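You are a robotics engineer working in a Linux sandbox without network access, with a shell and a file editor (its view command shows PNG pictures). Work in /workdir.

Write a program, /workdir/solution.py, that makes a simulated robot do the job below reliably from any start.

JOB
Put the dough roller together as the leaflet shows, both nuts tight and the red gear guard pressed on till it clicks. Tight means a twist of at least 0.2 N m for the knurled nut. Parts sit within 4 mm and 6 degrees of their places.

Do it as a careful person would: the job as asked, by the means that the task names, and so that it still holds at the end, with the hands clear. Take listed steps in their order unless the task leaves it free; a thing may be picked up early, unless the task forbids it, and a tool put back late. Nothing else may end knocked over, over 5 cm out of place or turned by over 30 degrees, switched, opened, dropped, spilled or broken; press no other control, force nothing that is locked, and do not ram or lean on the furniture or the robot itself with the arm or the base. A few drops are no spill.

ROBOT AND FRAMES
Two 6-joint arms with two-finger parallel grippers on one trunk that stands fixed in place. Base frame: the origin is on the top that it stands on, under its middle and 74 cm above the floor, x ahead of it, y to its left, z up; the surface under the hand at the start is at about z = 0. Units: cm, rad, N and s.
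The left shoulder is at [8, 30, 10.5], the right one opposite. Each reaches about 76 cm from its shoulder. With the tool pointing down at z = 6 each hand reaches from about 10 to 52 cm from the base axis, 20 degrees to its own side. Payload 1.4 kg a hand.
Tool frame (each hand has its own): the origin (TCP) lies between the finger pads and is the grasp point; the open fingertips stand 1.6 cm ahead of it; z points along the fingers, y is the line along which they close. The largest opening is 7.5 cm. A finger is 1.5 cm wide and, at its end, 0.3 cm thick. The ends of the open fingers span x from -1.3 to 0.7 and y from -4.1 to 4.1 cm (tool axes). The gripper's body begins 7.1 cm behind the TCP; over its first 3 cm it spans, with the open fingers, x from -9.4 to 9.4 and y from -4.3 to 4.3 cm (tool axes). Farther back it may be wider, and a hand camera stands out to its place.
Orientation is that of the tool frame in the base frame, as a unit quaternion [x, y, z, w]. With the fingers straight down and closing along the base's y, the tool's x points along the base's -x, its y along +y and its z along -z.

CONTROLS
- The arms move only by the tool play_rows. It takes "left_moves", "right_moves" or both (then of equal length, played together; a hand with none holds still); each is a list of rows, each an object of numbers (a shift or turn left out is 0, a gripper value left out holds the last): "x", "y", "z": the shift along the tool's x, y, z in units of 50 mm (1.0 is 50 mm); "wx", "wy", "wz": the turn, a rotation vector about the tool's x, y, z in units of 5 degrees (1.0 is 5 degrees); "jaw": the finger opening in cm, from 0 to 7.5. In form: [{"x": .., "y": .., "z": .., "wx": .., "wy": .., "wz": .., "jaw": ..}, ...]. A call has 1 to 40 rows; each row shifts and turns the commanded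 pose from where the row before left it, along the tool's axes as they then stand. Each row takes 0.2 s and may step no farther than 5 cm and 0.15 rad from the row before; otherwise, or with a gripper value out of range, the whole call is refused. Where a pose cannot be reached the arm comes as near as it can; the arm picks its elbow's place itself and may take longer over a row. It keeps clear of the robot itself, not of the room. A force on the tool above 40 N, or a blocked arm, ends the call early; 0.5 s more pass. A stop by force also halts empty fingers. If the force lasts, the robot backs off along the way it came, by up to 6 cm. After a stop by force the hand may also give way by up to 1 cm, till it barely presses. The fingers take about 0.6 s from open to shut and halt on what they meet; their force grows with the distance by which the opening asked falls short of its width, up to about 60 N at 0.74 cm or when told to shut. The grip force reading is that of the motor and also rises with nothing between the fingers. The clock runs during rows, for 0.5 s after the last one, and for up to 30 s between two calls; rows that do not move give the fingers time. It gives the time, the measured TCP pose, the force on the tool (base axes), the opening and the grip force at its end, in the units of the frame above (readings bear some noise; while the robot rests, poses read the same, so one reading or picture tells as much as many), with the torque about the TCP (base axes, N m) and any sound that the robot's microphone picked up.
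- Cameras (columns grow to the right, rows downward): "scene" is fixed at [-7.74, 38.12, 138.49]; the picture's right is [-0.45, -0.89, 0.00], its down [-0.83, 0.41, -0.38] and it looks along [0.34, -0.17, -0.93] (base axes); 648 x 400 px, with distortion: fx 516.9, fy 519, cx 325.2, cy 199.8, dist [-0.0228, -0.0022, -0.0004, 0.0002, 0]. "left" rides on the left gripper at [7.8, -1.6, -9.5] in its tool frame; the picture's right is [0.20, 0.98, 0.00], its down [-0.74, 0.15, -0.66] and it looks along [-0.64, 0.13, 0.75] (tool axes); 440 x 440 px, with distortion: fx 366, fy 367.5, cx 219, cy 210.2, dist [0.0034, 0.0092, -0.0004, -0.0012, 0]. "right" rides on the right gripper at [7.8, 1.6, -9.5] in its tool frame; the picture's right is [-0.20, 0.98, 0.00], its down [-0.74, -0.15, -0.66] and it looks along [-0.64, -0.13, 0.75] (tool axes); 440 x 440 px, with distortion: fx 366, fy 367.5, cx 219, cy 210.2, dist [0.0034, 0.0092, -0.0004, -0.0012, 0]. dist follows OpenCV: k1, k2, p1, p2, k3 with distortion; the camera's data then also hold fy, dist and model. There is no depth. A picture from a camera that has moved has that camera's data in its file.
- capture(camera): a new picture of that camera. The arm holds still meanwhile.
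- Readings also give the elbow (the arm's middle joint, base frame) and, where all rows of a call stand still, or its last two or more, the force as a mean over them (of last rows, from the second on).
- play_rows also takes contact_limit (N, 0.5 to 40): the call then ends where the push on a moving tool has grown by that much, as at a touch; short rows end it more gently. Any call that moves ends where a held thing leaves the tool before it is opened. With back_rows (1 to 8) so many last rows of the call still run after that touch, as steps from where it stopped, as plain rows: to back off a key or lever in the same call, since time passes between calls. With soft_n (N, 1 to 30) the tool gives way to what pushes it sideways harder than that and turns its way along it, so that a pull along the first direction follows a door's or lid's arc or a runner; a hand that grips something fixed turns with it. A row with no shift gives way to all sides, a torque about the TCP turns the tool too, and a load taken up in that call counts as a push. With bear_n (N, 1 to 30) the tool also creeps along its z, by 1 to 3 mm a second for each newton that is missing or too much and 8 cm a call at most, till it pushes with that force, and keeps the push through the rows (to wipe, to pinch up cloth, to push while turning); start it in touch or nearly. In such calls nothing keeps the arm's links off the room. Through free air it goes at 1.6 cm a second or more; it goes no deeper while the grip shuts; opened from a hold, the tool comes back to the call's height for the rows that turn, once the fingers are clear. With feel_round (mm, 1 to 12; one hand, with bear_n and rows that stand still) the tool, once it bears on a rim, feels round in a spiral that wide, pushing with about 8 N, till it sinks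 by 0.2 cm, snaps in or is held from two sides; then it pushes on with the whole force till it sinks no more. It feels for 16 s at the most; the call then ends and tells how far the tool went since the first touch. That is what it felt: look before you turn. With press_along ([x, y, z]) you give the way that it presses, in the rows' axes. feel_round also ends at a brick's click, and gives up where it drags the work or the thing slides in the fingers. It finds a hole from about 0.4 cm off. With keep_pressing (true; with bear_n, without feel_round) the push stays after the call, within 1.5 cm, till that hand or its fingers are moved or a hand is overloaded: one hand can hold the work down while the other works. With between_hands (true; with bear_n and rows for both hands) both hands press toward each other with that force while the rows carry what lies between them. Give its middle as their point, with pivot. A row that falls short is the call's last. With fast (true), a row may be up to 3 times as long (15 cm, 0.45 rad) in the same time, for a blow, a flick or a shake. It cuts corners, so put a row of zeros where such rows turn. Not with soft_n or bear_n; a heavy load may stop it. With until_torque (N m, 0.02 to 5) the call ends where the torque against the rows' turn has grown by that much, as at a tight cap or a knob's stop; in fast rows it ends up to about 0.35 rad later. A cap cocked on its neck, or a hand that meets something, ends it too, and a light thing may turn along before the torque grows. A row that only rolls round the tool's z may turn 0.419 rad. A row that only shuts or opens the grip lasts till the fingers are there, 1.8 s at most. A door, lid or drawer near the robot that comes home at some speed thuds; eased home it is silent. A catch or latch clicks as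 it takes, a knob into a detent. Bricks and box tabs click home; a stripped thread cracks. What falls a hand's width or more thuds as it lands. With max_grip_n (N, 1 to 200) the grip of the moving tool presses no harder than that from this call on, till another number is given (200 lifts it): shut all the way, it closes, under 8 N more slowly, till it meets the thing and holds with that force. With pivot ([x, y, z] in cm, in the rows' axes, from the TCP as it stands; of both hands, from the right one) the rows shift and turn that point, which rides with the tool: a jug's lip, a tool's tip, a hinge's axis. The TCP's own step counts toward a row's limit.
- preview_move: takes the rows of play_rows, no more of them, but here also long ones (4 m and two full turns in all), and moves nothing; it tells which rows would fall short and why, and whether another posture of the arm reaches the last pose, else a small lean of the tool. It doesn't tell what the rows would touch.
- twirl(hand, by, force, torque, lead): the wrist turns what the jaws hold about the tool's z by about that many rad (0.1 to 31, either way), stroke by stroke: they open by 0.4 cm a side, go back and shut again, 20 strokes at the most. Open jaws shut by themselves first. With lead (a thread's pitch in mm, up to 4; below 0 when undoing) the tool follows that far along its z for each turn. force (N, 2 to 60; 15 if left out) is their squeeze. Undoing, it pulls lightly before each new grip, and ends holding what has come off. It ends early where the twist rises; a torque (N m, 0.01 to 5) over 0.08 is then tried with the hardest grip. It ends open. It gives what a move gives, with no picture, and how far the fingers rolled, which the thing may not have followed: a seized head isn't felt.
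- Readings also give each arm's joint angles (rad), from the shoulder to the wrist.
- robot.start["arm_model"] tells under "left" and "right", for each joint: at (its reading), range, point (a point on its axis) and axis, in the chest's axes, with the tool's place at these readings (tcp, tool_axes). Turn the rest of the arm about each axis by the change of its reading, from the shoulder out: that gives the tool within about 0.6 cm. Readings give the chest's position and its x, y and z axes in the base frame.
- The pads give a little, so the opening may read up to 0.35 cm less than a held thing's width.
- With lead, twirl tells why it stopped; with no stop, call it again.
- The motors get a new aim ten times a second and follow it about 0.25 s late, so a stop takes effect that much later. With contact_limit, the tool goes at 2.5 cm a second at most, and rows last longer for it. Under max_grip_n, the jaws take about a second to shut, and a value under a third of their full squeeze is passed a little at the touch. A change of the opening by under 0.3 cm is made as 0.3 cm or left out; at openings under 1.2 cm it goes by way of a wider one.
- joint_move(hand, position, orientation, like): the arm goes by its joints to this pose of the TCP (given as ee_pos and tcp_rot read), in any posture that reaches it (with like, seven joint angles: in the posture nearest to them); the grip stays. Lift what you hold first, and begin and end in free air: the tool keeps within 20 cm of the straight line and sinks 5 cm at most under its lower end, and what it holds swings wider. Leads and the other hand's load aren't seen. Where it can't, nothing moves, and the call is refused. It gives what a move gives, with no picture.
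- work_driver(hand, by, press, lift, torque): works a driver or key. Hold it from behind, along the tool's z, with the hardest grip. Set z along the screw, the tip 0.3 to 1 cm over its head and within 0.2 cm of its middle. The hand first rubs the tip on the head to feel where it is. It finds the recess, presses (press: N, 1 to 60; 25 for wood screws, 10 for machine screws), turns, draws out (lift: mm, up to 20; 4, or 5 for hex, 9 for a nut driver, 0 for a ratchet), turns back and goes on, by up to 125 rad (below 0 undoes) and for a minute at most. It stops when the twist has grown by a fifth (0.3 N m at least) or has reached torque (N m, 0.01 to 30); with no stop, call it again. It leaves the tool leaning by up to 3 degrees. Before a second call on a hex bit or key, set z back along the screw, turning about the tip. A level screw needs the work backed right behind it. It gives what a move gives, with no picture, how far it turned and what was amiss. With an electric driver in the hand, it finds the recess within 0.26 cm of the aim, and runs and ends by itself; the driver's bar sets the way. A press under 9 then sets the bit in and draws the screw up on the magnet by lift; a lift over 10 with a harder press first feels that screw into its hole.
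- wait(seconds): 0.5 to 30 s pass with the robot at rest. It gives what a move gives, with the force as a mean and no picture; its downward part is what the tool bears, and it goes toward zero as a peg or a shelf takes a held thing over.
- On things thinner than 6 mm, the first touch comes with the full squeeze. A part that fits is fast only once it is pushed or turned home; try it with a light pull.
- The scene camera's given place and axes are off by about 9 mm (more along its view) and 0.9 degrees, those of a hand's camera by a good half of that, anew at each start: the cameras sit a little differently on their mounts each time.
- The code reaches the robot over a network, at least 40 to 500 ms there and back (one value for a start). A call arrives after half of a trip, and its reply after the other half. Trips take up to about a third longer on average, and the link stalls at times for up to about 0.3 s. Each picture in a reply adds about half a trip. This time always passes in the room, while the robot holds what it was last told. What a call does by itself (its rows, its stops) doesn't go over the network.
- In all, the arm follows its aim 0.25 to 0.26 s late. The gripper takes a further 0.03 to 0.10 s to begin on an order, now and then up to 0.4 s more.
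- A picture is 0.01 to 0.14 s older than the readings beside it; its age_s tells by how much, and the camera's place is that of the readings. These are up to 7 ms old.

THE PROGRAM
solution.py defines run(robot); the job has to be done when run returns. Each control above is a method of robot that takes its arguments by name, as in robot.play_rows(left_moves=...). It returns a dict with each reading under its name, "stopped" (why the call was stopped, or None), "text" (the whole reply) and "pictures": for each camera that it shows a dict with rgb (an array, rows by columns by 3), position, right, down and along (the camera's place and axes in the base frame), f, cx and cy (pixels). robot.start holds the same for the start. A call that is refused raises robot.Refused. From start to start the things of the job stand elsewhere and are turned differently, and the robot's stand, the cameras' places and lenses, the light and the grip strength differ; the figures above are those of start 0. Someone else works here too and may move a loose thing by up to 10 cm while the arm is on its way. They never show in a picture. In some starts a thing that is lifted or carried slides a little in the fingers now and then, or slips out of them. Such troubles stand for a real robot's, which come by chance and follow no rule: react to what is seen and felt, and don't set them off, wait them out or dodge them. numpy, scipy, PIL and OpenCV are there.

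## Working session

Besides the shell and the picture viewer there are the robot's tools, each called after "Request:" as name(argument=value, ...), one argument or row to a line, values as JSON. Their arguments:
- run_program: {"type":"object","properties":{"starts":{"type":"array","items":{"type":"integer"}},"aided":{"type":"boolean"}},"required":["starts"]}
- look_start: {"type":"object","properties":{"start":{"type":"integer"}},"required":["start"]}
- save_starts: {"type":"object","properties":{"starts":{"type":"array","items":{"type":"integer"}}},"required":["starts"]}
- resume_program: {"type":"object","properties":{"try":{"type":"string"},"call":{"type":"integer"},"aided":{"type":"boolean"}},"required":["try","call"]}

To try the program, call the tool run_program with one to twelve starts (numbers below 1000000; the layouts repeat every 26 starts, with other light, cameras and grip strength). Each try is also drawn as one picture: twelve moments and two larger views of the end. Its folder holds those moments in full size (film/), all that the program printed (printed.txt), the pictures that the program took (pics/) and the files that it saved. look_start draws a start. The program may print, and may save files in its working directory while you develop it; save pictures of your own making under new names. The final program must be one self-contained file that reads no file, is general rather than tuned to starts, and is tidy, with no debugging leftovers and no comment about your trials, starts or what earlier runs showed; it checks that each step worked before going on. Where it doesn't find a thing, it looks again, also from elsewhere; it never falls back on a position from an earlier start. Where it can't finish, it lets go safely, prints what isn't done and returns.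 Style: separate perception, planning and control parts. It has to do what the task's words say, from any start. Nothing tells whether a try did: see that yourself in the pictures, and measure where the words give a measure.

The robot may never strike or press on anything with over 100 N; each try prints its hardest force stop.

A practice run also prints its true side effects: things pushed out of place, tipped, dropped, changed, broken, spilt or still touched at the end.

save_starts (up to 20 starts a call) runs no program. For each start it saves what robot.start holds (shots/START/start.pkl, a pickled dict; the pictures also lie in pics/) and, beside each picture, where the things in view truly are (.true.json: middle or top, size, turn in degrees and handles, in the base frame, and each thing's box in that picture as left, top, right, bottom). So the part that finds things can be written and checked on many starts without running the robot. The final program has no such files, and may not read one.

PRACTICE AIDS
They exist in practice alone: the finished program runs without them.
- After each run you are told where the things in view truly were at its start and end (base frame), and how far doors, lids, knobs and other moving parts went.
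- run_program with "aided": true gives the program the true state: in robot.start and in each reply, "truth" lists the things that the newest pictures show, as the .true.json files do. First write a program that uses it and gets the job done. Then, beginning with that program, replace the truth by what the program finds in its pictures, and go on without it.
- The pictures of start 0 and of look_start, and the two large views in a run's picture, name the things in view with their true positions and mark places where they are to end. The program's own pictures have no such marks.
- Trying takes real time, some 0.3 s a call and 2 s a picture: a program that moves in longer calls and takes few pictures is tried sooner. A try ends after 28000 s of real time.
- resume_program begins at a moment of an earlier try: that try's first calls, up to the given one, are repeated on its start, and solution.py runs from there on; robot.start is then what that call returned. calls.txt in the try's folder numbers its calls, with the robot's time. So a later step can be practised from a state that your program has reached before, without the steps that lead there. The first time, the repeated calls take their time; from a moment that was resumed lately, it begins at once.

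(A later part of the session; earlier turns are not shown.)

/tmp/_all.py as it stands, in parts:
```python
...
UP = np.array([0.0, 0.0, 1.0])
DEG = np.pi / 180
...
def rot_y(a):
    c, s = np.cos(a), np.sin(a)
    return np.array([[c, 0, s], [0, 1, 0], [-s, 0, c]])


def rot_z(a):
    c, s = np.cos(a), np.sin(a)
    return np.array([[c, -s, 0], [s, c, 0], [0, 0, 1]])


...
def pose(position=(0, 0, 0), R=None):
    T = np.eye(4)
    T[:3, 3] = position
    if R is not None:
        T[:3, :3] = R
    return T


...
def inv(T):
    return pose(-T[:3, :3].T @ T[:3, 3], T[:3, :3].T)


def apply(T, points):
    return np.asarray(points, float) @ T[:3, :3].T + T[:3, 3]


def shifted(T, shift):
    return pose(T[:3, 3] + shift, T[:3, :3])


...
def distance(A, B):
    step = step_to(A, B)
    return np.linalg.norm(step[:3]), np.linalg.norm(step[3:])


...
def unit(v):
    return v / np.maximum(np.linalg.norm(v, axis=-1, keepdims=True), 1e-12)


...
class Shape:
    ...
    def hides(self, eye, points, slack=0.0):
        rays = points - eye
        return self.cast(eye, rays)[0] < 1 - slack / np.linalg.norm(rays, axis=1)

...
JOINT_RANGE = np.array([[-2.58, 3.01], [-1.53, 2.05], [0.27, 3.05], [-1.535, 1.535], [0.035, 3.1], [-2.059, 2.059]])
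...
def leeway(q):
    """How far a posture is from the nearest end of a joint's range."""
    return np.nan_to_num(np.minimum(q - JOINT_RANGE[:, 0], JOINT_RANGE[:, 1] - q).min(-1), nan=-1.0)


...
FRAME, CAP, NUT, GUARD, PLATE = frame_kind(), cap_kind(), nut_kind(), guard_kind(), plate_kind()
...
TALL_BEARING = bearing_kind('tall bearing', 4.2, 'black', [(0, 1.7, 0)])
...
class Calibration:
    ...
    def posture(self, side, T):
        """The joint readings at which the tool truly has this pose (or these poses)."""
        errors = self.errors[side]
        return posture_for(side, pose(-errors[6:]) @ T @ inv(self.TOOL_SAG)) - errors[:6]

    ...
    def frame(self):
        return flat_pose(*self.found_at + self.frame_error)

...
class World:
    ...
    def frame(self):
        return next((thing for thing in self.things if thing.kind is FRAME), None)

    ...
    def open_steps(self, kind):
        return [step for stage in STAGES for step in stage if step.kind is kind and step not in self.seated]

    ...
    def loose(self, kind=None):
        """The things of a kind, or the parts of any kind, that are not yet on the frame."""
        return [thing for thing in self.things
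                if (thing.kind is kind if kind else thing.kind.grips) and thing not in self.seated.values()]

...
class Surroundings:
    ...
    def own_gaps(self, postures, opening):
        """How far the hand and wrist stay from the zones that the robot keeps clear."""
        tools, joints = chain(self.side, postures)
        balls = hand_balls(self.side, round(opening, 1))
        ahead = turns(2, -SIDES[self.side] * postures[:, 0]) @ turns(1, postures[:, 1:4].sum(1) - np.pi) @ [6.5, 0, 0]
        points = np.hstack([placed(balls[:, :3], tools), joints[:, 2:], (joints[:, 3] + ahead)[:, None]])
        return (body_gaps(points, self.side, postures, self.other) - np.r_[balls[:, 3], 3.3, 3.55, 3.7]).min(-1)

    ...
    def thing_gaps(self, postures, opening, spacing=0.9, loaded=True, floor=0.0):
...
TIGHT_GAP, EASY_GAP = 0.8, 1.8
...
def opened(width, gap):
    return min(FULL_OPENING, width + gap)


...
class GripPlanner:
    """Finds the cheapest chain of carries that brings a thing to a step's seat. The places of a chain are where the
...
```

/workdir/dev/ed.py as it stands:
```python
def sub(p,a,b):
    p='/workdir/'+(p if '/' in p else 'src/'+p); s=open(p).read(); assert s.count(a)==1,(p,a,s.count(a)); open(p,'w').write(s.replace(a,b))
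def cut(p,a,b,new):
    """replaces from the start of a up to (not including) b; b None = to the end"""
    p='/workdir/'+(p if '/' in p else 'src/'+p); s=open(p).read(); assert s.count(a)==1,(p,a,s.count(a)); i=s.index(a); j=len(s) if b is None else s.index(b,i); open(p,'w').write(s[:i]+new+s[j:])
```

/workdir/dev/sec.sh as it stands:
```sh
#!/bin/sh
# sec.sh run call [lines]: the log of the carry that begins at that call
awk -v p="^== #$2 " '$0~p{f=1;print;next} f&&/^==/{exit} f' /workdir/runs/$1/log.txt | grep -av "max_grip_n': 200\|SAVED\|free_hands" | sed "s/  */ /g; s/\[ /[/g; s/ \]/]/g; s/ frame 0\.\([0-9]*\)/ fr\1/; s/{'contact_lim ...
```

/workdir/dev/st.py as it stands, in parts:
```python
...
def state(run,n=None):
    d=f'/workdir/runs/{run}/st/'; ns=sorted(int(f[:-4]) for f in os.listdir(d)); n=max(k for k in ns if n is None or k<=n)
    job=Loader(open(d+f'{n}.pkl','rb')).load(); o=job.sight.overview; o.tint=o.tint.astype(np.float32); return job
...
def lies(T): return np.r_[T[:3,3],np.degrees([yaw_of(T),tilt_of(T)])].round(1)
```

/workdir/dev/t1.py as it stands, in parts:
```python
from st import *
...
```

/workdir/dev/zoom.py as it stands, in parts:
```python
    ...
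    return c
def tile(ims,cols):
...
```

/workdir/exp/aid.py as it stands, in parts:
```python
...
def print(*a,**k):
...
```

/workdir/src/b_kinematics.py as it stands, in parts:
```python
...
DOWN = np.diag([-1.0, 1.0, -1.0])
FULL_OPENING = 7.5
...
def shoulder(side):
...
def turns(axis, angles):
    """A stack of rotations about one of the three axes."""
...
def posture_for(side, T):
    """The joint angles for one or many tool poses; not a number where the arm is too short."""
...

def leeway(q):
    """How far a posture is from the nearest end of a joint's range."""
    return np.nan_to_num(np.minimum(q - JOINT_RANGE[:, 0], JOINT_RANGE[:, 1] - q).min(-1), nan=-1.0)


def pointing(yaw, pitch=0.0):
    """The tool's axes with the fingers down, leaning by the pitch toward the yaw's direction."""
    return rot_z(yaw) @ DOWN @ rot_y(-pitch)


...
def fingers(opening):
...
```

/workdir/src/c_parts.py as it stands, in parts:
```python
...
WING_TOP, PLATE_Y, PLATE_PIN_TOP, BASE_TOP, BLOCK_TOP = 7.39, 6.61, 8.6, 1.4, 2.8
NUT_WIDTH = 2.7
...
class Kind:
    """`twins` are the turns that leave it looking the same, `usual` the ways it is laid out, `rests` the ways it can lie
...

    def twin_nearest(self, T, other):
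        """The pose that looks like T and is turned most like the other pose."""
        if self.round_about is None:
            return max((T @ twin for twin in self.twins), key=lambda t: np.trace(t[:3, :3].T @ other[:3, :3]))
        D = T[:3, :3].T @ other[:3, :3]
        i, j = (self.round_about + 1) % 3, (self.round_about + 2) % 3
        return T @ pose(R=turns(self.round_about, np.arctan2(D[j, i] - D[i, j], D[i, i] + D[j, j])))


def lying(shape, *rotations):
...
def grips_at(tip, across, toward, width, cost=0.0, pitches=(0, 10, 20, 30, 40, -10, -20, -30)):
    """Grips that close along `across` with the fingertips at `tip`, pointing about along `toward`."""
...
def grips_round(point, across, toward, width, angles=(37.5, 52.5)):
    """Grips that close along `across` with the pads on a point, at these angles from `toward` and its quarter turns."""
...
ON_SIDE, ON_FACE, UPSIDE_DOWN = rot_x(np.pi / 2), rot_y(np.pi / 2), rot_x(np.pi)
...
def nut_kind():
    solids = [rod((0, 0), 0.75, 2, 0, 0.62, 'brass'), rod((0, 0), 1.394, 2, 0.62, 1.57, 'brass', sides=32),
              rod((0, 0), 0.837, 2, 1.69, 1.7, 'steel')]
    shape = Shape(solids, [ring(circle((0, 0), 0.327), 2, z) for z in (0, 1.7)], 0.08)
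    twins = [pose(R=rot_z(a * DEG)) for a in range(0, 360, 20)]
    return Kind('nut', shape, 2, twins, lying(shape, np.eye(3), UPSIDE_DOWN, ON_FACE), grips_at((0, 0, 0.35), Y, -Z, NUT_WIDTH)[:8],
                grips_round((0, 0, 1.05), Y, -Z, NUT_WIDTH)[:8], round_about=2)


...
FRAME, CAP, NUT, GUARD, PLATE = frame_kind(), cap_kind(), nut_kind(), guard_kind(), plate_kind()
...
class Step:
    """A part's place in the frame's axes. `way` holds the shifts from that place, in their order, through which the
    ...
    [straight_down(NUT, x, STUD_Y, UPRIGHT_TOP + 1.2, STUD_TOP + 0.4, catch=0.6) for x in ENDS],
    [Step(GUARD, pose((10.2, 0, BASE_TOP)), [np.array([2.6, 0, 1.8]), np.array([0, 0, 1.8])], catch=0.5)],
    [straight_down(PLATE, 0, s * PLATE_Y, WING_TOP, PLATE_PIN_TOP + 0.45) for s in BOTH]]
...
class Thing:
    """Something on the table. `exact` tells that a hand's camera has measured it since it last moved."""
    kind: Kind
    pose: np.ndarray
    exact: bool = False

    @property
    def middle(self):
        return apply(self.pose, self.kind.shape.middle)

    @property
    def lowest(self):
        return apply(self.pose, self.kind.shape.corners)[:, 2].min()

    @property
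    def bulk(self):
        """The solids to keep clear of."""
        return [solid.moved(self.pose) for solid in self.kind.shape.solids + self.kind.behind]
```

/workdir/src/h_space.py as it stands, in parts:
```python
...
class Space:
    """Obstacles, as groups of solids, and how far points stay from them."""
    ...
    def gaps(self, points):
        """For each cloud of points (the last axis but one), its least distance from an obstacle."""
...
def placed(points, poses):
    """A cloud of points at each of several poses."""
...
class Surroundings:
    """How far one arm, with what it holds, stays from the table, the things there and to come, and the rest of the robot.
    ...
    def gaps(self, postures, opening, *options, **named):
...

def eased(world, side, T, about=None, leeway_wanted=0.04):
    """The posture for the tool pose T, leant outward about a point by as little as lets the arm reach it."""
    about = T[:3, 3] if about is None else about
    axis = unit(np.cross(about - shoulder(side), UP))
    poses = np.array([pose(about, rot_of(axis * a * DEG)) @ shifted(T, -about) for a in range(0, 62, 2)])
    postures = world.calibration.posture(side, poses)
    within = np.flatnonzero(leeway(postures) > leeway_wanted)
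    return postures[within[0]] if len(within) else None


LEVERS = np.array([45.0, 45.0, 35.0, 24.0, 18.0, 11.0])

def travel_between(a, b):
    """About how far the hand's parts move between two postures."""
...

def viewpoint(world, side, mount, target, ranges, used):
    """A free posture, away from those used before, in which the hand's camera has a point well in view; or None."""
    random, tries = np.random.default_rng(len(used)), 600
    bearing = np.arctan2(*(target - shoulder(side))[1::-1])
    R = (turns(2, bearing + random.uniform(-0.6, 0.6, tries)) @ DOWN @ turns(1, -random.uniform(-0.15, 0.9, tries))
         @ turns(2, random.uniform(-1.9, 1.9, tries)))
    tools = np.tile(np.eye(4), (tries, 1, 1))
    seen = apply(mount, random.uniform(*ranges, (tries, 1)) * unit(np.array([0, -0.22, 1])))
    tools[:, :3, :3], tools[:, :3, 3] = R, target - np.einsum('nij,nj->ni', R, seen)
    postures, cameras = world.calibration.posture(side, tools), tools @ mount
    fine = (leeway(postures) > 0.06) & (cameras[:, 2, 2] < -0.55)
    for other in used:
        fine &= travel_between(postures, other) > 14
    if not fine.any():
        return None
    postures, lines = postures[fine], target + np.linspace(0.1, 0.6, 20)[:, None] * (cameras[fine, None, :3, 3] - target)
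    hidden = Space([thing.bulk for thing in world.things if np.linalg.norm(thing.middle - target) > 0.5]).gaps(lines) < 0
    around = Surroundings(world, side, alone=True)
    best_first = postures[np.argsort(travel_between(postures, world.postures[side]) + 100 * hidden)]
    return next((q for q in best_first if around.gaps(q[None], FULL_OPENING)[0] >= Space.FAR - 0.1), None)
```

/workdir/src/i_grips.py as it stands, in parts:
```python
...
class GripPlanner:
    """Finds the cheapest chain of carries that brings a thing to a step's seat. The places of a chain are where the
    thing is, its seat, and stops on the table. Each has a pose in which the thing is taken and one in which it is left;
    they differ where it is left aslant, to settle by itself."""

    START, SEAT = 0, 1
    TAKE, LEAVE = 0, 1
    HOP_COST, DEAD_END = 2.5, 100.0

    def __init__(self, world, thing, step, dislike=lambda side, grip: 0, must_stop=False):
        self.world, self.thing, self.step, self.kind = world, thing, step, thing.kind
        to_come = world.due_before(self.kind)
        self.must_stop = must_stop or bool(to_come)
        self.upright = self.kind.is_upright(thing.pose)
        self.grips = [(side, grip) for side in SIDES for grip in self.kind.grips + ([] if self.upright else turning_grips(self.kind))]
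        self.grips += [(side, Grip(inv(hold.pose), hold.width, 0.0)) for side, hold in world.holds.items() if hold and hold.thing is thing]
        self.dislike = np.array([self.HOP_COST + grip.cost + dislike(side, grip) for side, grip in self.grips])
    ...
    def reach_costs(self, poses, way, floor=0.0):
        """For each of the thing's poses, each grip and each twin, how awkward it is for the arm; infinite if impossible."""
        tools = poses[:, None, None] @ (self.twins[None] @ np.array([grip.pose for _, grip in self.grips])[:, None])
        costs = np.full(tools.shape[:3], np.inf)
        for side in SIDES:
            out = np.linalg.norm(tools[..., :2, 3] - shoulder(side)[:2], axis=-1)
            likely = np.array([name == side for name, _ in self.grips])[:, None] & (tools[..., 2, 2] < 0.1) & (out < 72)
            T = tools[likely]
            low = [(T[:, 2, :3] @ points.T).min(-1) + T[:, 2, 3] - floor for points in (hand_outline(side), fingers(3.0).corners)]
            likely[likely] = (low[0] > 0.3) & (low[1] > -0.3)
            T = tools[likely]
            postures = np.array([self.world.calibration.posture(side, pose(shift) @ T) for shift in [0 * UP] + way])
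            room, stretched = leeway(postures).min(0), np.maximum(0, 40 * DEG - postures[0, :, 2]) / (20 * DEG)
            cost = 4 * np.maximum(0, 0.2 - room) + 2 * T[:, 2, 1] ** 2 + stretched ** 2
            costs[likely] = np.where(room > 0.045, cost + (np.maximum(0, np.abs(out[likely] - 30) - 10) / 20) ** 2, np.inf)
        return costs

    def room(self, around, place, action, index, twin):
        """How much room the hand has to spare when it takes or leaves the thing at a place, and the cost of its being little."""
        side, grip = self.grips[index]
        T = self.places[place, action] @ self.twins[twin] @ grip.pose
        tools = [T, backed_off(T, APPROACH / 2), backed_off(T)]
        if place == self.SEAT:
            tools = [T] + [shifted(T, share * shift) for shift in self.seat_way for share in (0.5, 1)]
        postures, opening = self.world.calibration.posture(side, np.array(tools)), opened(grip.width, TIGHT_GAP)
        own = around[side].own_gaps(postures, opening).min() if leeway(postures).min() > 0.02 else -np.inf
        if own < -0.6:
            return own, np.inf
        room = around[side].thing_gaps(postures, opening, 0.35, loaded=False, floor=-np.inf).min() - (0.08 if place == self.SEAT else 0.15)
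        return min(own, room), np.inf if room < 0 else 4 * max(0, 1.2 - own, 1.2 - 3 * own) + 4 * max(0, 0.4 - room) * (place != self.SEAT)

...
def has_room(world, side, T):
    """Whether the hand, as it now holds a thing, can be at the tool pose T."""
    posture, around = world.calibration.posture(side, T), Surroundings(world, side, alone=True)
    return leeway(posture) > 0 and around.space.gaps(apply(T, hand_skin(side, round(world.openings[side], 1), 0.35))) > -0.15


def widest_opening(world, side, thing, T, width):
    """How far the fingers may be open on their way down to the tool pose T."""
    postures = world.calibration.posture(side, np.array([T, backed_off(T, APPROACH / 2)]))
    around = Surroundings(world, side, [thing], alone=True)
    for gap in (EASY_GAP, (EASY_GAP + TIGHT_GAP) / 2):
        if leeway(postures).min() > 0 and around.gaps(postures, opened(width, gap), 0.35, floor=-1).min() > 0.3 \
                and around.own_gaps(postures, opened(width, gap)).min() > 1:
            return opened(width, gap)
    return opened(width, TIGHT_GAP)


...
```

```bash
cd /workdir; grep -a "nut" runs/027_start6/log.txt | cut -c1-140 | head -40; echo; grep -a "nut" runs/027_start3/log.txt | grep -av "thing nut True" | cut -c1-140 | head -20
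```

```text
  #0 + nut [ 14.6  26.6  -0.  -10.    0. ]
  #5 + nut [ 49.9  29.6   0.  -15.    0. ]
  #5 + nut [14.6 26.6 -0.   0.   0. ]
  #15 recognise nut True 0.81/335 [14.1 28.8  1.6 10.1  1.5]
== #15 t43 carry nut left cost 11.1 stop from [  14.1   28.8    1.6 -129.9    1.5] to [18.  16.   0.  67.4  0. ] grip [ -0.9   0.    2.  173
  #19 thing nut False 0.09/311 [  14.1   28.8    1.6 -129.9    1.5]
Setback: the nut is not under the hand
  #24 recognise nut True 0.78/335 [13.8 28.8  1.5 -6.2  1.1]
== #24 t77 carry nut left cost 12.7 stop from [  13.8   28.8    1.5 -126.2    1.1] to [18.  16.   0.  67.4  0. ] grip [ -0.9   0.    2.  173
  #27 thing nut False 0.09/280 [  13.8   28.8    1.5 -126.2    1.1]
Setback: the nut is not under the hand
  #32 recognise nut True 0.80/335 [13.9 28.9  1.9 -7.3  1.9]
== #32 t108 carry nut left cost 12.2 stop from [  13.9   28.9    1.9 -127.4    1.9] to [18.  16.   0.  67.4  0. ] grip [ -0.9   0.    2.  17
  #35 thing nut False 0.09/237 [  13.9   28.9    1.9 -127.4    1.9]
Setback: the nut is not under the hand
  #40 recognise nut True 0.80/335 [ 14.   29.    1.8 -10.    2.3]
== #40 t139 carry nut left cost 11.6 stop from [  14.    29.     1.8 -130.     2.3] to [18.  16.   0.  67.4  0. ] grip [ -0.9   0.    2.  17
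  #43 thing nut False 0.09/283 [  14.    29.     1.8 -130.     2.3]
Setback: the nut is not under the hand
  #48 recognise nut True 0.80/335 [14.  28.9  1.8  2.1  2.1]
== #48 t171 carry nut left cost 13.4 stop from [  14.    28.9    1.8 -117.9    2.1] to [18.  16.   0.  67.4  0. ] grip [ -0.9   0.    2.  17
  #51 thing nut False 0.08/308 [  14.    28.9    1.8 -117.9    2.1]
Setback: the nut is not under the hand
  #145 - nut [  14.    28.9    1.8 -117.9    2.1]
  #145 + nut [14.5 26.9 -0.   0.   0. ]
  #148 recognise nut True 0.78/335 [14.3 27.1  0.3  7.8  0.4]
== #148 t396 carry nut left cost 13.3 stop from [  14.3   27.1    0.3 -112.2    0.4] to [18.  16.   0.  67.4  0. ] grip [ -0.9   0.    2.  1
  #151 thing nut True 0.77/302 [  14.5   26.9    0.1 -112.2    0.5]
Setback: the fingers do not get round the nut
  #160 recognise nut True 0.80/335 [14.3 27.1  0.3 -4.3  0.3]
== #160 t434 carry nut left cost 12.6 stop from [  14.3   27.1    0.3 -124.3    0.3] to [18.  16.   0.  67.4  0. ] grip [ -0.9   0.    2.  1
  #163 thing nut True 0.76/299 [  14.5   27.     0.  -124.3    1.2]

  #0 + nut [ 11.9  55.6  -0.  -10.    0. ]
  #0 + nut [ 22.1  69.6  -0.  -10.    0. ]
  #5 + nut [ 11.9  55.6  -0.  -10.    0. ]
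  #5 + nut [ 22.1  69.6  -0.  -10.    0. ]
  #244 recognise nut True 0.73/335 [12.1 55.9  0.3 -3.4  0.9]
== #244 t428 carry nut left cost 2.8 final from [  12.1   55.9    0.3 -123.4    0.9] to [  26.8   46.3   12.4 -148.3    0. ] grip [  0.2   0
  #339 recognise nut True 0.72/323 [22.2 69.9  0.7 -2.6  1.5]
== #339 t683 carry nut left cost 3.3 final from [22.2 69.9  0.7 -2.6  1.5] to [  27.2   32.1   12.4 -168.3    0. ] grip [  0.2   0.    2.1 1
  #341 thing nut False 0.15/332 [22.2 69.9  0.7 -2.6  1.5]
Setback: the nut is not under the hand
  #346 recognise nut False - [22.2 69.9  0.7 -2.6  1.5]
  #348 recognise nut True 0.77/335 [22.5 69.9  1.   8.2  1.7]
== #348 t705 carry nut left cost 3.9 final from [ 22.5  69.9   1.  -11.8   1.7] to [  27.2   32.1   12.4 -168.3    0. ] grip [  0.2   0.    
  #350 thing nut False 0.00/0 [ 22.5  69.9   1.  -11.8   1.7]
Setback: the nut is not under the hand
  #355 recognise nut False - [ 22.5  69.9   1.  -11.8   1.7]
  #357 recognise nut True 0.76/335 [22.4 69.9  0.8  4.4  1.2]
== #357 t728 carry nut left cost 4.1 final from [22.4 69.9  0.8  4.4  1.2] to [27.2 32.1 12.4 51.7  0. ] grip [ -0.7   0.    2.  177.3   0. 
```

```bash
cd /workdir; f() { dev/sec.sh $1 $2 200 | awk '/tap/{buf=""} {buf=buf $0 "\n"} /Setback|off_seat/{printf "%s", buf; exit}' | grep -av "felt miss\| held \| frame " | awk '/press/{n++; if(n%2==0)next} {print}' | cut -c1-110; echo; }; f 027_start2 442; f 027_start2 496; f 027_start3 520; f 027_start3 563; f 027_start3 609;  f 027_start3 658; f 027_start15 417; f 027_start15 463; f 027_start15 579; f 027_start1 505
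```

```text
 #463 tap 
 off z1.9 [2.41 0.38 0.57] 4.8deg fr73/352 F [-0.9 20.9 8.]
 #465 l lim8 r5 touch [25.38, 20.45, 13.69] F [0.2, 0.7, 0.0] M [0.12, 0.05, -0.02] o 5.51 
 #466 l lim8 r6 touch [25.49, 20.4, 13.25] F [0.3, 0.3, 0.1] M [0.09, 0.01, 0.03] o 5.51 
 #467 l lim8 r7 touch [25.55, 20.38, 13.16] F [0.9, 1.4, -1.5] M [0.02, -0.02, -0.02] o 5.51 
 off z1.9 [3.48 0.64 -0.14] 6.9deg fr74/352 F [0.9 1.4 -1.5]
 #469 press [25.78 20.23 12.87] [2.5 1.8 3.4]
 #471 press [25.67 20.4 11.93] [-1.2 0.5 -1.6]
 #473 press [25.64 20.38 11.69] [0.5 0.9 5.6]
 #475 press [25.54 20.42 11.62] [-0.2 0.6 12.9]
 #477 press [25.44 20.49 11.57] [-1.6 2.3 18.3]
 #479 press [25.35 20.49 11.33] [-1.3 2.9 24.2]
 #481 press [25.25 20.24 11.1] [-1.5 4.4 27.2]
Setback: the guard does not click

 #530 tap 
 off z1.9 [3.2 0.56 0.3] 0.7deg fr54/353 F [0.9 1. 0.4]
 #532 press [25.36 21.01 13.08] [1.4 -1. 0.3]
 #534 press [25.33 20.84 12.25] [1.3 0. 0.1]
 #536 press [25.38 20.64 11.54] [1.4 -0.6 1.1]
 #538 press [25.39 20.44 10.82] [0.8 1. 0.3]
 #540 press [25.53 20.3 10.] [0.2 0.5 0.5]
 #542 press [25.54 20.11 9.33] [0.1 0.1 0.]
 #544 press [25.62 19.89 8.5] [0.9 0.3 0.7]
 #546 l lim20 r2 touch [24.96, 19.6, 8.18] F [-0.5, 1.6, -0.3] M [0.0, 0.07, 0.05] o 5.51 
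Setback: the guard does not click

 #535 tap 
 off z1.9 [-0.12 0.11 0.19] 0.7deg fr15/184 F [-0.2 0.8 -0.1]
 #537 press [29.5 29.17 10.85] [-1.8 0.4 -1.6]
 #539 press [29.47 29.24 10.59] [1.2 -0.2 5.]
 #541 press [29.48 29.24 10.56] [2.3 -2. 12.6]
 #543 press [29.38 29.25 10.58] [0.1 -1.8 18.2]
 #545 press [29.25 29.29 10.5] [0.3 -3.3 24.1]
 #547 press [29.11 29.32 10.22] [-0.8 -4.7 30.8]
 #549 press [29.12 29.34 10.17] [-1.4 -5. 35.1]
Setback: the guard does not click

 #580 tap 
 off z1.9 [3.15 0.36 0.59] 4.3deg fr46/441 F [0.7 -0.1 0.3]
 off z1.9 [2.47 0.31 -0.01] 4.1deg fr45/468 F [0.2 -3.8 1.4]
 #584 press [29.31 29.27 13.23] [2.5 -2.7 5.5]
 #586 press [29.23 29.28 13.22] [3.1 -3.2 13.5]
 #588 press [29.03 29.27 13.28] [0.7 -1.4 17.3]
 #590 press [28.9 29.25 13.23] [-0.1 -2. 25.1]
 #592 press [28.72 29.26 12.92] [-0.3 -0.2 28.2]
 #594 press [28.72 29.29 12.89] [-0.3 -1.6 33.6]
Setback: the guard does not click

 #624 tap 
 off z1.9 [-0.08 -0.29 0.04] 0.5deg fr09/295 F [0.2 0.4 0.2]
 #626 press [29.15 29.27 12.56] [0.4 0.7 0.4]
 #628 press [29.1 29.33 12.38] [1.9 0.4 5.1]
 #630 press [28.96 29.35 12.37] [1.5 -1.8 12.4]
 #632 press [28.86 29.38 12.35] [1. -0.2 18.4]
 #634 press [28.63 29.32 12.24] [1.1 0.2 25.4]
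 #636 press [28.53 29.44 12.02] [-0.3 -1.3 30.5]
 #638 press [28.5 29.41 11.97] [-0.3 -0.7 34.5]
Setback: the guard does not click

 #675 tap 
 off z1.9 [-0.06 -0.06 0.] 0.4deg fr61/185 F [0.9 -0.6 -0.3]
 #677 press [29.37 31.97 12.46] [1.1 0.2 3.5]
 #679 press [29.33 31.98 12.43] [1.5 -1. 7.3]
 #681 press [29.22 32. 12.4] [1.3 -0.5 13.6]
 #682 l {} [29.19, 31.97, 12.3] F [2.4, -0.6, 17.1] M [-0.24, 1.03, 0.07] o 5.53 {'heard': 'snap'}
 #686 thing guard True 0.74/267 [29.5 32.1 1.5 -87.9 0.4]
 off_seat [-0.05 -0.05 0.12 -0.04 -0.25 0.57]

 #434 tap 
 off z1.9 [0.16 0.08 0.13] 0.3deg fr71/510 F [0.1 -0.4 -0.2]
 #436 press [35.53 17.88 14.05] [2.3 -0.5 4.1]
 #438 press [35.41 17.96 13.99] [1.1 -0.5 4.7]
 #440 press [35.37 17.89 13.82] [1.2 -0.8 12.1]
 #442 press [35.29 17.89 13.76] [0.7 -0.6 15.3]
 #444 press [35.07 17.93 13.71] [-1. 2.6 19.7]
 #446 press [34.99 17.92 13.64] [-0.4 2.9 24.8]
 #448 press [34.75 17.93 13.22] [-1.3 3.5 27.5]
Setback: the guard does not click

 #503 tap 
 off z1.9 [-1.35 -0.03 -0.71] 10.1deg fr67/190 F [-1. -0.9 -1.1]
 #505 press [35.28 16.54 12.6] [0.7 -0.9 1.2]
 #507 press [35.04 16.66 11.78] [0.8 -0.2 -1.]
 #509 press [35.11 16.74 10.96] [0.4 -1.2 0.5]
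 #511 press [35.07 16.8 10.14] [0.9 -1.6 1.7]
 #513 press [35.12 17. 9.41] [0.2 -0.3 0.6]
 #515 press [35.06 17.06 8.71] [0.9 -0.6 -0.4]
 #517 press [35.12 17.15 8.08] [1.1 -0.7 0.6]
 #519 l lim20 r12 touch [35.64, 17.34, 9.48] F [-0.3, 0.0, -1.3] M [-0.09, -0.06, -0.05] o 5.49 
Setback: the guard does not click

 #597 tap 
 off z1.9 [0.05 -0.01 0.17] 1.0deg fr59/183 F [1.1 -0.3 -0.7]
 #599 press [35.32 18.15 11.19] [0.1 0.1 0.3]
 #601 press [35.24 18.18 11.07] [2.4 -0.9 7.6]
 #603 press [35.22 18.3 10.99] [-2. -1.2 9.6]
 #605 l {} [35.21, 18.24, 10.93] F [4.2, -1.5, 16.2] M [0.08, 1.19, 0.05] o 5.49 {'heard': 'snap'}
 #605 press [35.21 18.24 10.93] [4.2 -1.5 16.2]
 #609 thing guard True 0.78/206 [34.5 19.2 1.5 -91.5 0.6]
 off_seat [0. -0.03 0.12 0.18 -0.79 0.37]

 #522 tap 
 off z1.9 [0.1 -0.07 0.17] 0.3deg fr61/258 F [0.2 -1. 1.2]
 #524 press [27.16 18.53 13.03] [0.5 -0.6 0.3]
 #526 press [27.04 18.55 12.87] [0.2 0.5 5.1]
 #528 press [27.1 18.72 12.82] [-3. -1. 12.4]
 #529 l {} [27.09, 18.7, 12.71] F [-2.1, -3.0, 15.4] M [0.4, 0.81, 0.22] o 5.53 {'heard': 'snap'}
 #533 thing guard True 0.67/308 [27.5 19.3 1. -147.1 1.2]
 off_seat [0.25 0.17 -0.38 0.29 -0.78 0.04]
```

```bash
cd /workdir/dev; cat lib.py | head -30; python t1.py 2>&1 | cut -c1-170; python - <<'E'
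from st import *
for r in ('027_start4','027_start6'):
    W=state(r).world; print(lies(W.frame.pose),[(t.kind.name,lies(inv(W.frame.pose)@t.pose)) for t in W.seated.values()])
E
```

```text
"""dev: loads the src modules as one namespace, plus log helpers"""
import glob,pickle,sys,json,time,os
os.environ.setdefault('OMP_NUM_THREADS','1'); os.environ.setdefault('OPENBLAS_NUM_THREADS','1')
import types,linecache
_src=''.join(open(f).read() for f in sorted(glob.glob('/workdir/src/*.py')))
open('/tmp/_all.py','w').write(_src)
exec(compile(_src,'/tmp/_all.py','exec'),globals())
sys.path.insert(0,'/workdir/dev')
from zoom import tile
np.set_printoptions(precision=3,suppress=True,linewidth=200)
def meas(r,h): return pose(r[h+'_ee_pos'],Rotation.from_quat(r[h+'_tcp_rot']).as_matrix())
def qread(r,h): return np.array(r[h+'_joint angles'])[[0,1,3,4,5,6]]
def loadlog(d):
    L=pickle.load(open(glob.glob(f'/workdir/runs/{d}*/log.pkl')[0],'rb')); out=[]; last=L[0][2]; prev=last
    for k,(n,a,r) in enumerate(L):
        if 'left_ee_pos' in r: prev=last; last=r
        for h,s in (r.get('pictures') or {}).items():
            p=Picture(s); p.hand=h; p.read=last; p.prev=prev; p.truth=r.get('truth'); p.k=k; p.run=d; out.append(p)
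    return out
def draw(pic,items,sc=2,boxx=None,every=1,base=None):
    im=cv2.resize((255*((pic.rgb if base is None else base)[...,::-1]/255.)**0.8).astype(np.uint8),None,fx=sc,fy=sc,interpolation=cv2.INTER_CUBIC)
    for it in items:
        sh,T=it[:2]; f=EdgeFitter(pic,sh,it[2] if len(it)>2 else ()); i=f.in_view(T)[::every]
        if not len(i): continue
        uv,n=f.layout(T,i); d,w=f.offsets(uv,n,1.0)
        for (u,v),ww in zip((uv+.5)*sc-.5,w): cv2.circle(im,(int(u*16),int(v*16)),12,(0,255,0) if ww>.4 else (0,0,255),-1,cv2.LINE_AA,4)
    if boxx is not None: x0,y0,x1,y1=[int(max(0,b)*sc) for b in boxx]; im=im[y0:y1,x0:x1]
    return im
def closeup(p,sh,T,size=300,items=None,pad=8):
    uv=p.pixels(apply(T,sh.corners)); c=(uv.min(0)+uv.max(0))/2; r=min(p.size.min()/2,np.ptp(uv,axis=0).max()/2+pad); c=np.clip(c,r,p.size-r)
tall bearing [27.9 22.6 -0.  64.1  0.7] []
  take [-7.1  0.   6.9] 80 ok 66
     2.85 left [   0.   -0.    3. -122. -122.  -11.] 0 0.0 0.0
     2.85 left [  0.  -0.   3. 127. 127.   0.] 0 0.0 0.0
     2.85 left [   0.    0.    3.  127. -127.    0.] 1 0.0 0.0
  seat [-7.1  0.   6.9] 16 ok 0
     -0.60 left [ -2.   0.   3.   0. 140.   0.] 0 0.4 inf
     -0.60 left [  2.   0.   3. 169.   0. -62.] 1 0.4 inf
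     -0.62 left [  2.   0.   3. 174.   0. -47.] 1 0.3 inf
(np.float64(102.69672098221223), 'left')
cap [ 53.1   1.1  -0.  165.    0. ] [('plate', array([43.1,  5.7]))]
  take [ 7.1   0.   11.19] 6 ok 6
     2.09 right [  0.   3.   2. 104. 104. -38.] 0 0.5 0.0
     2.09 right [   0.   -3.    2. -104.  104.   38.] 2 0.5 0.0
     1.84 right [   0.   -3.    2. -110.  110.   30.] 2 0.5 0.0
  seat [ 7.1   0.   11.19] 4 ok 0
     -0.17 left [   0.    2.    2. -116. -116.  -21.] 2 0.5 inf
     -0.17 left [   0.   -2.    2.  116. -116.   21.] 0 0.5 inf
     -0.36 left [   0.    2.    2. -110. -110.  -30.] 2 0.5 inf
(np.float64(106.60018670390818), 'right')
[24.1 39.7  0.   5.7  0. ] [('short bearing', array([ 7.1, -0. ,  4.5, -0. ,  0. ])), ('short bearing', array([-7.1,  0. ,  4.5, -0. ,  0. ])), ('plain roll', array([ 0. ,  0. ,  6.1, -0. ,  0. ])), ('tall bearing', array([ 7.1, -0. ,  6.9, -0. ,  0. ]))]
[32.1 23.8  0.  -1.7  0. ] [('short bearing', array([-7.1, -0. ,  4.5,  0. ,  0. ])), ('short bearing', array([7.1, 0. , 4.5, 0. , 0. ])), ('plain roll', array([0. , 0. , 6.1, 0. , 0. ])), ('tall bearing', array([-7.1, -0. ,  6.9,  0. ,  0. ])), ('tall bearing', array([7.1, 0. , 6.9, 0. , 0. ])), ('handwheel roll', array([ 0. ,  0. , 10.3,  0. ,  0. ])), ('cap', array([-7.1, -0.1, 11.2,  0.1,  0.4]))]
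```

```bash
cd /workdir/dev; cat > t2.py <<'E'
from st import *
def detail(job,kind,side,top=30):
    W=job.world; th=W.loose(kind)[0]; st=W.open_steps(kind)[0]; P=GripPlanner(W,th,st); A=P.later[side]; rows=[]
    for i,(s,g) in enumerate(P.grips):
        if s!=side: continue
        for t,tw in enumerate(P.twins):
            T=P.places[1,1]@tw@g.pose
            if T[2,2]>0: continue
            tools=[T]+[shifted(T,sh*x) for x in P.seat_way for sh in (.5,1)]
            q=W.calibration.posture(side,np.array(tools)); lw=leeway(q); o=opened(g.width,TIGHT_GAP)
            if lw.min()<-0.3: continue
            k=lw.argmin(); j=np.minimum(q[k]-JOINT_RANGE[:,0],JOINT_RANGE[:,1]-q[k]).argmin()
            rows.append((lw.min(),j,A.own_gaps(q,o).min(),A.thing_gaps(q,o,.35,loaded=False,floor=-np.inf).min(),T[:3,2].round(2),T[:3,0].round(2),g.width,t))
    rows.sort(key=lambda r:-min(r[0]*10,r[2],r[3]*3))
    for r in rows[:top]: print('lee %.2f j%d own %.2f thing %.2f'%r[:4],*r[4:])
if __name__=='__main__':
    detail(state('027_start4'),TALL_BEARING,'left',14); print(); detail(state('027_start6'),CAP,'left',14)
    print(np.degrees(state('027_start4').world.calibration.errors['left'][:6]),np.degrees(state('027_start6').world.calibration.errors['left'][:6]))
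E
python t2.py
```

```text
lee 0.04 j3 own 4.16 thing 0.25 [-0.03  0.34 -0.94] [ 0.09 -0.94 -0.34] 2.4 0
lee 0.04 j3 own 4.16 thing 0.25 [-0.03  0.34 -0.94] [ 0.09 -0.94 -0.34] 2.4 1
lee 0.03 j3 own 4.56 thing 0.26 [-0.02  0.17 -0.98] [ 0.1  -0.98 -0.17] 2.4 0
lee 0.03 j3 own 4.56 thing 0.26 [-0.02  0.17 -0.98] [ 0.1  -0.98 -0.17] 2.4 1
lee 0.01 j3 own 3.78 thing 0.25 [-0.05  0.5  -0.87] [ 0.09 -0.86 -0.5 ] 2.4 0
lee 0.01 j3 own 3.78 thing 0.25 [-0.05  0.5  -0.87] [ 0.09 -0.86 -0.5 ] 2.4 1
lee -0.00 j3 own 4.98 thing 0.24 [ 0.  0. -1.] [ 0.1 -1.   0. ] 2.4 0
lee -0.00 j3 own 4.98 thing 0.24 [ 0.  0. -1.] [ 0.1 -1.   0. ] 2.4 1
lee -0.05 j3 own 2.54 thing 0.26 [-0.02  0.17 -0.98] [-0.1   0.98  0.17] 2.4 1
lee -0.05 j3 own 2.54 thing 0.26 [-0.02  0.17 -0.98] [-0.1   0.98  0.17] 2.4 0
lee -0.05 j3 own 2.14 thing 0.25 [-0.03  0.34 -0.94] [-0.09  0.94  0.34] 2.4 1
lee -0.05 j3 own 2.14 thing 0.25 [-0.03  0.34 -0.94] [-0.09  0.94  0.34] 2.4 0
lee -0.06 j3 own 5.43 thing 0.26 [ 0.02 -0.17 -0.98] [ 0.1  -0.98  0.17] 2.4 0
lee -0.06 j3 own 5.43 thing 0.26 [ 0.02 -0.17 -0.98] [ 0.1  -0.98  0.17] 2.4 1

lee 0.04 j3 own 18.09 thing 0.16 [-0.01 -0.5  -0.87] [ 0.03  0.87 -0.5 ] 1.8 0
lee 0.04 j3 own 18.09 thing 0.16 [-0.01 -0.5  -0.87] [ 0.03  0.87 -0.5 ] 1.8 2
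lee 0.03 j3 own 17.98 thing 0.17 [-0.01 -0.34 -0.94] [ 0.03  0.94 -0.34] 1.8 0
lee 0.03 j3 own 17.98 thing 0.17 [-0.01 -0.34 -0.94] [ 0.03  0.94 -0.34] 1.8 2
lee 0.04 j3 own 18.07 thing 0.09 [-0.01 -0.17 -0.98] [-0.03 -0.98  0.17] 1.8 0
lee 0.04 j3 own 18.07 thing 0.09 [-0.01 -0.17 -0.98] [-0.03 -0.98  0.17] 1.8 2
lee 0.03 j3 own 18.01 thing 0.15 [-0.02 -0.64 -0.77] [ 0.02  0.77 -0.64] 1.8 0
lee 0.03 j3 own 18.01 thing 0.15 [-0.02 -0.64 -0.77] [ 0.02  0.77 -0.64] 1.8 2
lee 0.00 j3 own 17.82 thing 0.22 [-0.01 -0.17 -0.98] [-0.03 -0.98  0.17] 1.8 2
lee 0.00 j3 own 17.82 thing 0.22 [-0.01 -0.17 -0.98] [-0.03 -0.98  0.17] 1.8 0
lee 0.00 j3 own 17.76 thing 0.16 [-0.01 -0.17 -0.98] [ 0.03  0.98 -0.17] 1.8 0
lee 0.00 j3 own 17.76 thing 0.16 [-0.01 -0.17 -0.98] [ 0.03  0.98 -0.17] 1.8 2
lee 0.00 j3 own 17.76 thing 0.31 [-0.01 -0.34 -0.94] [-0.03 -0.94  0.34] 1.8 2
lee 0.00 j3 own 17.76 thing 0.31 [-0.01 -0.34 -0.94] [-0.03 -0.94  0.34] 1.8 0
[-0.328 -0.29   0.101 -4.153 -1.372  1.242] [ 0.049 -0.32   0.021 -2.726  0.066 -2.243]
```

```bash
cd /workdir; dev/sec.sh 027_start15 579 200 | awk '/off_seat/{f=1} f' | cut -c1-200 | head -50; grep -a "carry plate" runs/027_start15/log.txt | cut -c1-170;  dev/sec.sh 027_start6 148 8 | cut -c1-250
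```

```text
 off_seat [0. -0.03 0.12 0.18 -0.79 0.37]
 #611 l {} [34.69, -14.69, 13.55] F [2.7, -2.2, 9.7] M [0.25, 0.14, 0.03] o 5.56 {'heard': 'pop'}
Setback: the left arm fell short
 #615 l {} [52.2, 20.61, 17.54] F [5.3, -1.6, 1.8] M [-0.13, -0.33, -0.06] o 5.53 {'left hand out of reach, approached as far as the arm can': 'row 15 (row 15: joint 4 at
 #616 l {} [48.23, 35.95, 21.02] F [6.7, 0.6, 2.6] M [0.06, -0.19, -0.03] o 5.53 {'left hand out of reach, approached as far as the arm can': 'row 6 (row 6: joint 4 at it
Setback: the left arm fell short
 #620 - plate [37.6 -17.1 -0. 156.1 0.]
 #620 - plate [54.7 -6.5 -0. 101. 0.]
 #620 - plate rest [47.2 -2.9 -0. 66.6 0.]
 #620 + plate [36.6 -22.8 -0. 171.4 0.]
 #620 + plate [59. -4.8 -0. 73.5 0.]
 #620 + plate rest [58.8 7.9 -0. 6.1 0.]
 #623 recognise plate False 0.39/496 [36.6 -22.8 -0. 171.4 0.]
 #626 recognise plate True 0.47/496 [35.5 -16.9 1.1 177.5 1.3]
== #626 t1325 carry plate left cost 3.9 final from [ 35.5 -16.9   1.1  -2.5   1.3] to [41.5 29.1  7.4 88.2  0. ] grip [ -5.6   0.4   2.4 116.4 116.4 -20.5] 0.4
== #642 t1364 carry plate left cost 4.0 final from [  37.9  -16.6    0.9 -175.7    1.6] to [ 41.5  29.1   7.4 -91.8   0. ] grip [   5.6   -0.4    2.4 -116.4  116.4   20.5
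== #657 t1402 carry plate left cost 5.7 final from [ 45.8 -13.8   0.7  19.8   1.5] to [28.3 29.5  7.4 88.2  0. ] grip [ -5.6   1.6   2.4 112.2 112.2 -26.9] 0.4
== #148 t396 carry nut left cost 13.3 stop from [14.3 27.1 0.3 -112.2 0.4] to [18. 16. 0. 67.4 0.] grip [-0.9 0. 2. 173.9 0. 46.6] 2.7
 #150 l {} [15.99, 28.28, 6.55] F [-0.6, 0.6, 1.4] M [-0.05, 0.01, -0.01] o 3.53 {'left hand out of reach, approached as far as the arm can': "row 17 (row 17: the arm wou
 #151 thing nut True 0.77/302 [14.5 26.9 0.1 -112.2 0.5]
 #153 l {} [15.74, 27.33, 5.33] F [0.7, 0.8, 0.2] M [0.0, 0.03, -0.02] o 3.53 {'left hand out of reach, approached as far as the arm can': "row 1 (row 1: the arm would me
 #153 settle miss [0.39 0.21 -0.05] () [0.7 0.8 0.2]
 #154 l lim12 [15.74, 27.33, 5.33] F [0.8, 1.6, 0.4] M [0.04, 0.05, -0.04] o 3.53 {'left hand out of reach, approached as far as the arm can': "row 1 (row 1: the arm woul
 #155 l lim12 [15.73, 27.32, 5.33] F [0.8, 1.4, 0.2] M [-0.02, 0.02, -0.03] o 3.53 {'left hand out of reach, approached as far as the arm can': "row 1 (row 1: the arm wou
 #155 settle miss [0.4 0.19 2.85] (12,) [0.8 1.4 0.2]
```

```bash
cd /workdir; cp -r src old/src_027; cd dev; cat > e1.py <<'E'
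from ed import *
# ---- parts
sub('c_parts.py',"lying(shape, np.eye(3), UPSIDE_DOWN, ON_FACE), grips_at((0, 0, 0.35), Y, -Z, NUT_WIDTH)[:8],\n                grips_round((0, 0, 1.05), Y, -Z, NUT_WIDTH)[:8], round_about=2)",
"rests, grips_at((0, 0, 0.35), Y, -Z, NUT_WIDTH)[:8],\n                grips_round((0, 0, 1.05), Y, -Z, NUT_WIDTH)[:8], round_about=2)")
sub('c_parts.py',"    return Kind('nut', shape,","    rests = lying(shape, np.eye(3), UPSIDE_DOWN, ON_FACE, rot_y(45 * DEG))\n    return Kind('nut', shape,")
sub('c_parts.py',"""    def twin_nearest(self, T, other):""","""    def lie_alike(self, T, other):
        shift, turn = distance(*(place @ pose(self.shape.middle) for place in (self.twin_nearest(T, other), other)))
        return shift < 2.0 and turn < 22 * DEG

    def twin_nearest(self, T, other):""")
sub('c_parts.py',"""    [Step(GUARD, pose((10.2, 0, BASE_TOP)), [np.array([2.6, 0, 1.8]), np.array([0, 0, 1.8])], catch=0.5)],""",
"""    [Step(GUARD, pose((10.15, 0, BASE_TOP)), [np.array([2.1, 0, 2.3]), np.array([0.35, 0, 2.3])], catch=0.6)],""")
sub('c_parts.py',"""    @property
    def bulk(self):""","""    @property
    def extent(self):
        \"\"\"The corners of the box around it.\"\"\"
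        return apply(self.pose, list(itertools.product(*zip(self.kind.shape.low, self.kind.shape.high))))

    @property
    def bulk(self):""")
# ---- space
cut('h_space.py',"def eased(","LEVERS =",'''LEANS = np.r_[np.arange(0, 6, 0.5), np.arange(6, 62, 2)] * DEG


def eased(world, side, T, about=None, wanted=0.04):
    """The posture for the tool pose T, leant outward about a point by as little as leaves the joints the wanted leeway."""
    about = T[:3, 3] if about is None else about
    leans = np.tile(pose(about), (len(LEANS), 1, 1))
    leans[:, :3, :3] = Rotation.from_rotvec(LEANS[:, None] * unit(np.cross(about - shoulder(side), UP))).as_matrix()
    postures = world.calibration.posture(side, leans @ shifted(T, -about))
    room = leeway(postures)
    for within in (room > wanted, room > 0):
        if within[:12].any() or within.any() and room[0] <= 0:
            return postures[within.argmax()]
    return None


''')
cut('h_space.py',"def viewpoint(",None,'''def viewpoint(world, side, mount, points, ranges, used, near):
    """A free posture in which the hand's camera has some points well in view, away from the postures used before
    and close to the one called near; or None."""
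    random, tries, target = np.random.default_rng(len(used)), 600, points.mean(0)
    bearing = np.arctan2(*(target - shoulder(side))[1::-1])
    R = (turns(2, bearing + random.uniform(-0.6, 0.6, tries)) @ DOWN @ turns(1, -random.uniform(-0.15, 0.9, tries))
         @ turns(2, random.uniform(-1.9, 1.9, tries)))
    tools = np.tile(np.eye(4), (tries, 1, 1))
    seen = apply(mount, random.uniform(*ranges, (tries, 1)) * unit(np.array([0, -0.22, 1])))
    tools[:, :3, :3], tools[:, :3, 3] = R, target - np.einsum('nij,nj->ni', R, seen)
    postures, cameras = world.calibration.posture(side, tools), tools @ mount
    fine = (leeway(postures) > 0.06) & (cameras[:, 2, 2] < -0.55)
    for other in used:
        fine &= travel_between(postures, other) > 14
    if not fine.any():
        return None
    postures, cameras = postures[fine], cameras[fine]
    local, inner = placed(points, np.linalg.inv(cameras)), (points + target) / 2
    lines = inner[:, None] + np.linspace(0.08, 0.5, 14)[:, None] * (cameras[:, None, None, :3, 3] - inner[:, None])
    hidden = Space([thing.bulk for thing in world.things if np.linalg.norm(thing.middle - target) > 0.5]).gaps(lines) < 0
    hidden |= (np.abs(local[..., :2] / local[..., 2:] + [0, 0.04]) > [0.54, 0.47]).any(-1)
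    hidden |= fingers(FULL_OPENING).hides(mount[:3, 3], apply(mount, local.reshape(-1, 3))).reshape(hidden.shape)
    around = Surroundings(world, side, alone=True)
    best_first = postures[np.argsort(travel_between(postures, near) + 120 * hidden.mean(1))]
    return next((q for q in best_first if around.gaps(q[None], FULL_OPENING)[0] >= Space.FAR - 0.1), None)
''')
# ---- grips
sub('i_grips.py',"""            room, stretched = leeway(postures).min(0), np.maximum(0, 40 * DEG - postures[0, :, 2]) / (20 * DEG)
            cost = 4 * np.maximum(0, 0.2 - room) + 2 * T[:, 2, 1] ** 2 + stretched ** 2
            costs[likely] = np.where(room > 0.045, cost + (np.maximum(0, np.abs(out[likely] - 30) - 10) / 20) ** 2, np.inf)
""","""            room, stretched = leeway(postures).min(0), np.maximum(0, 40 * DEG - postures[0, :, 2]) / (20 * DEG)
            cost = 4 * np.maximum(0, 0.2 - room) + 40 * np.maximum(0, 0.045 - room) + 2 * T[:, 2, 1] ** 2 + stretched ** 2
            cost += (np.maximum(0, np.abs(out[likely] - 30) - 10) / 20) ** 2
            leaning = np.minimum(leeway(postures[0], self.LEAN / 2), leeway(postures[1:], self.LEAN).min(0))
            costs[likely] = np.where(leaning > 0.045, cost, np.inf)
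""")
sub('i_grips.py',"    HOP_COST, DEAD_END = 2.5, 100.0\n","    HOP_COST, DEAD_END, LEAN = 2.5, 100.0, 0.08\n")
sub('i_grips.py',"if leeway(postures).min() > 0.02 else -np.inf","if leeway(postures, self.LEAN).min() > 0.02 else -np.inf")
sub('i_grips.py',"    return leeway(posture) > 0 and around","    return leeway(posture, GripPlanner.LEAN) > 0 and around")
sub('i_grips.py',"        if leeway(postures).min() > 0 and around","        if leeway(postures, GripPlanner.LEAN).min() > 0 and around")
cut('b_kinematics.py',"def leeway(q):","def pointing(",'''def leeway(q, lean=0.0):
    """How far a posture is from the nearest end of a joint's range. A lean of the tool adds to the wrist's range."""
    return np.nan_to_num(np.minimum(q - JOINT_RANGE[:, 0], JOINT_RANGE[:, 1] + lean * np.eye(6)[3] - q).min(-1), nan=-1.0)


''')
E
python e1.py; python - <<'E'
from st import *
job=state('027_start4'); W=job.world
T=W.frame.pose@pose((-7.1,0,14.5))@pose(R=DOWN)@pose(R=rot_z(np.pi/2))
for r in (12,20,30,40,46):
  for z in (14,):
    T=pose((6+r,30,z),pointing(0)); out=[]
    for a in (0,2,4):
        out.append(posture_for('left',T@pose(R=rot_y(-a*DEG)))[3])
    print(r,z,np.array(out), posture_for('left',shifted(T,[0.5,0,0]))[3]-out[0], posture_for('left',shifted(T,[0,0,1]))[3]-out[0])
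E
```

```text
12 14 [1.464 1.449 1.434] -0.008082811255641698 0.03760209953402471
20 14 [1.382 1.356 1.331] -0.0019112237887335404 0.03945346595278387
30 14 [1.416 1.378 1.339] 0.006078806337660669 0.041136995098647766
40 14 [1.698 1.62  1.551] 0.040901834779131896 0.08009084889787577
46 14 [nan nan nan] nan nan
```

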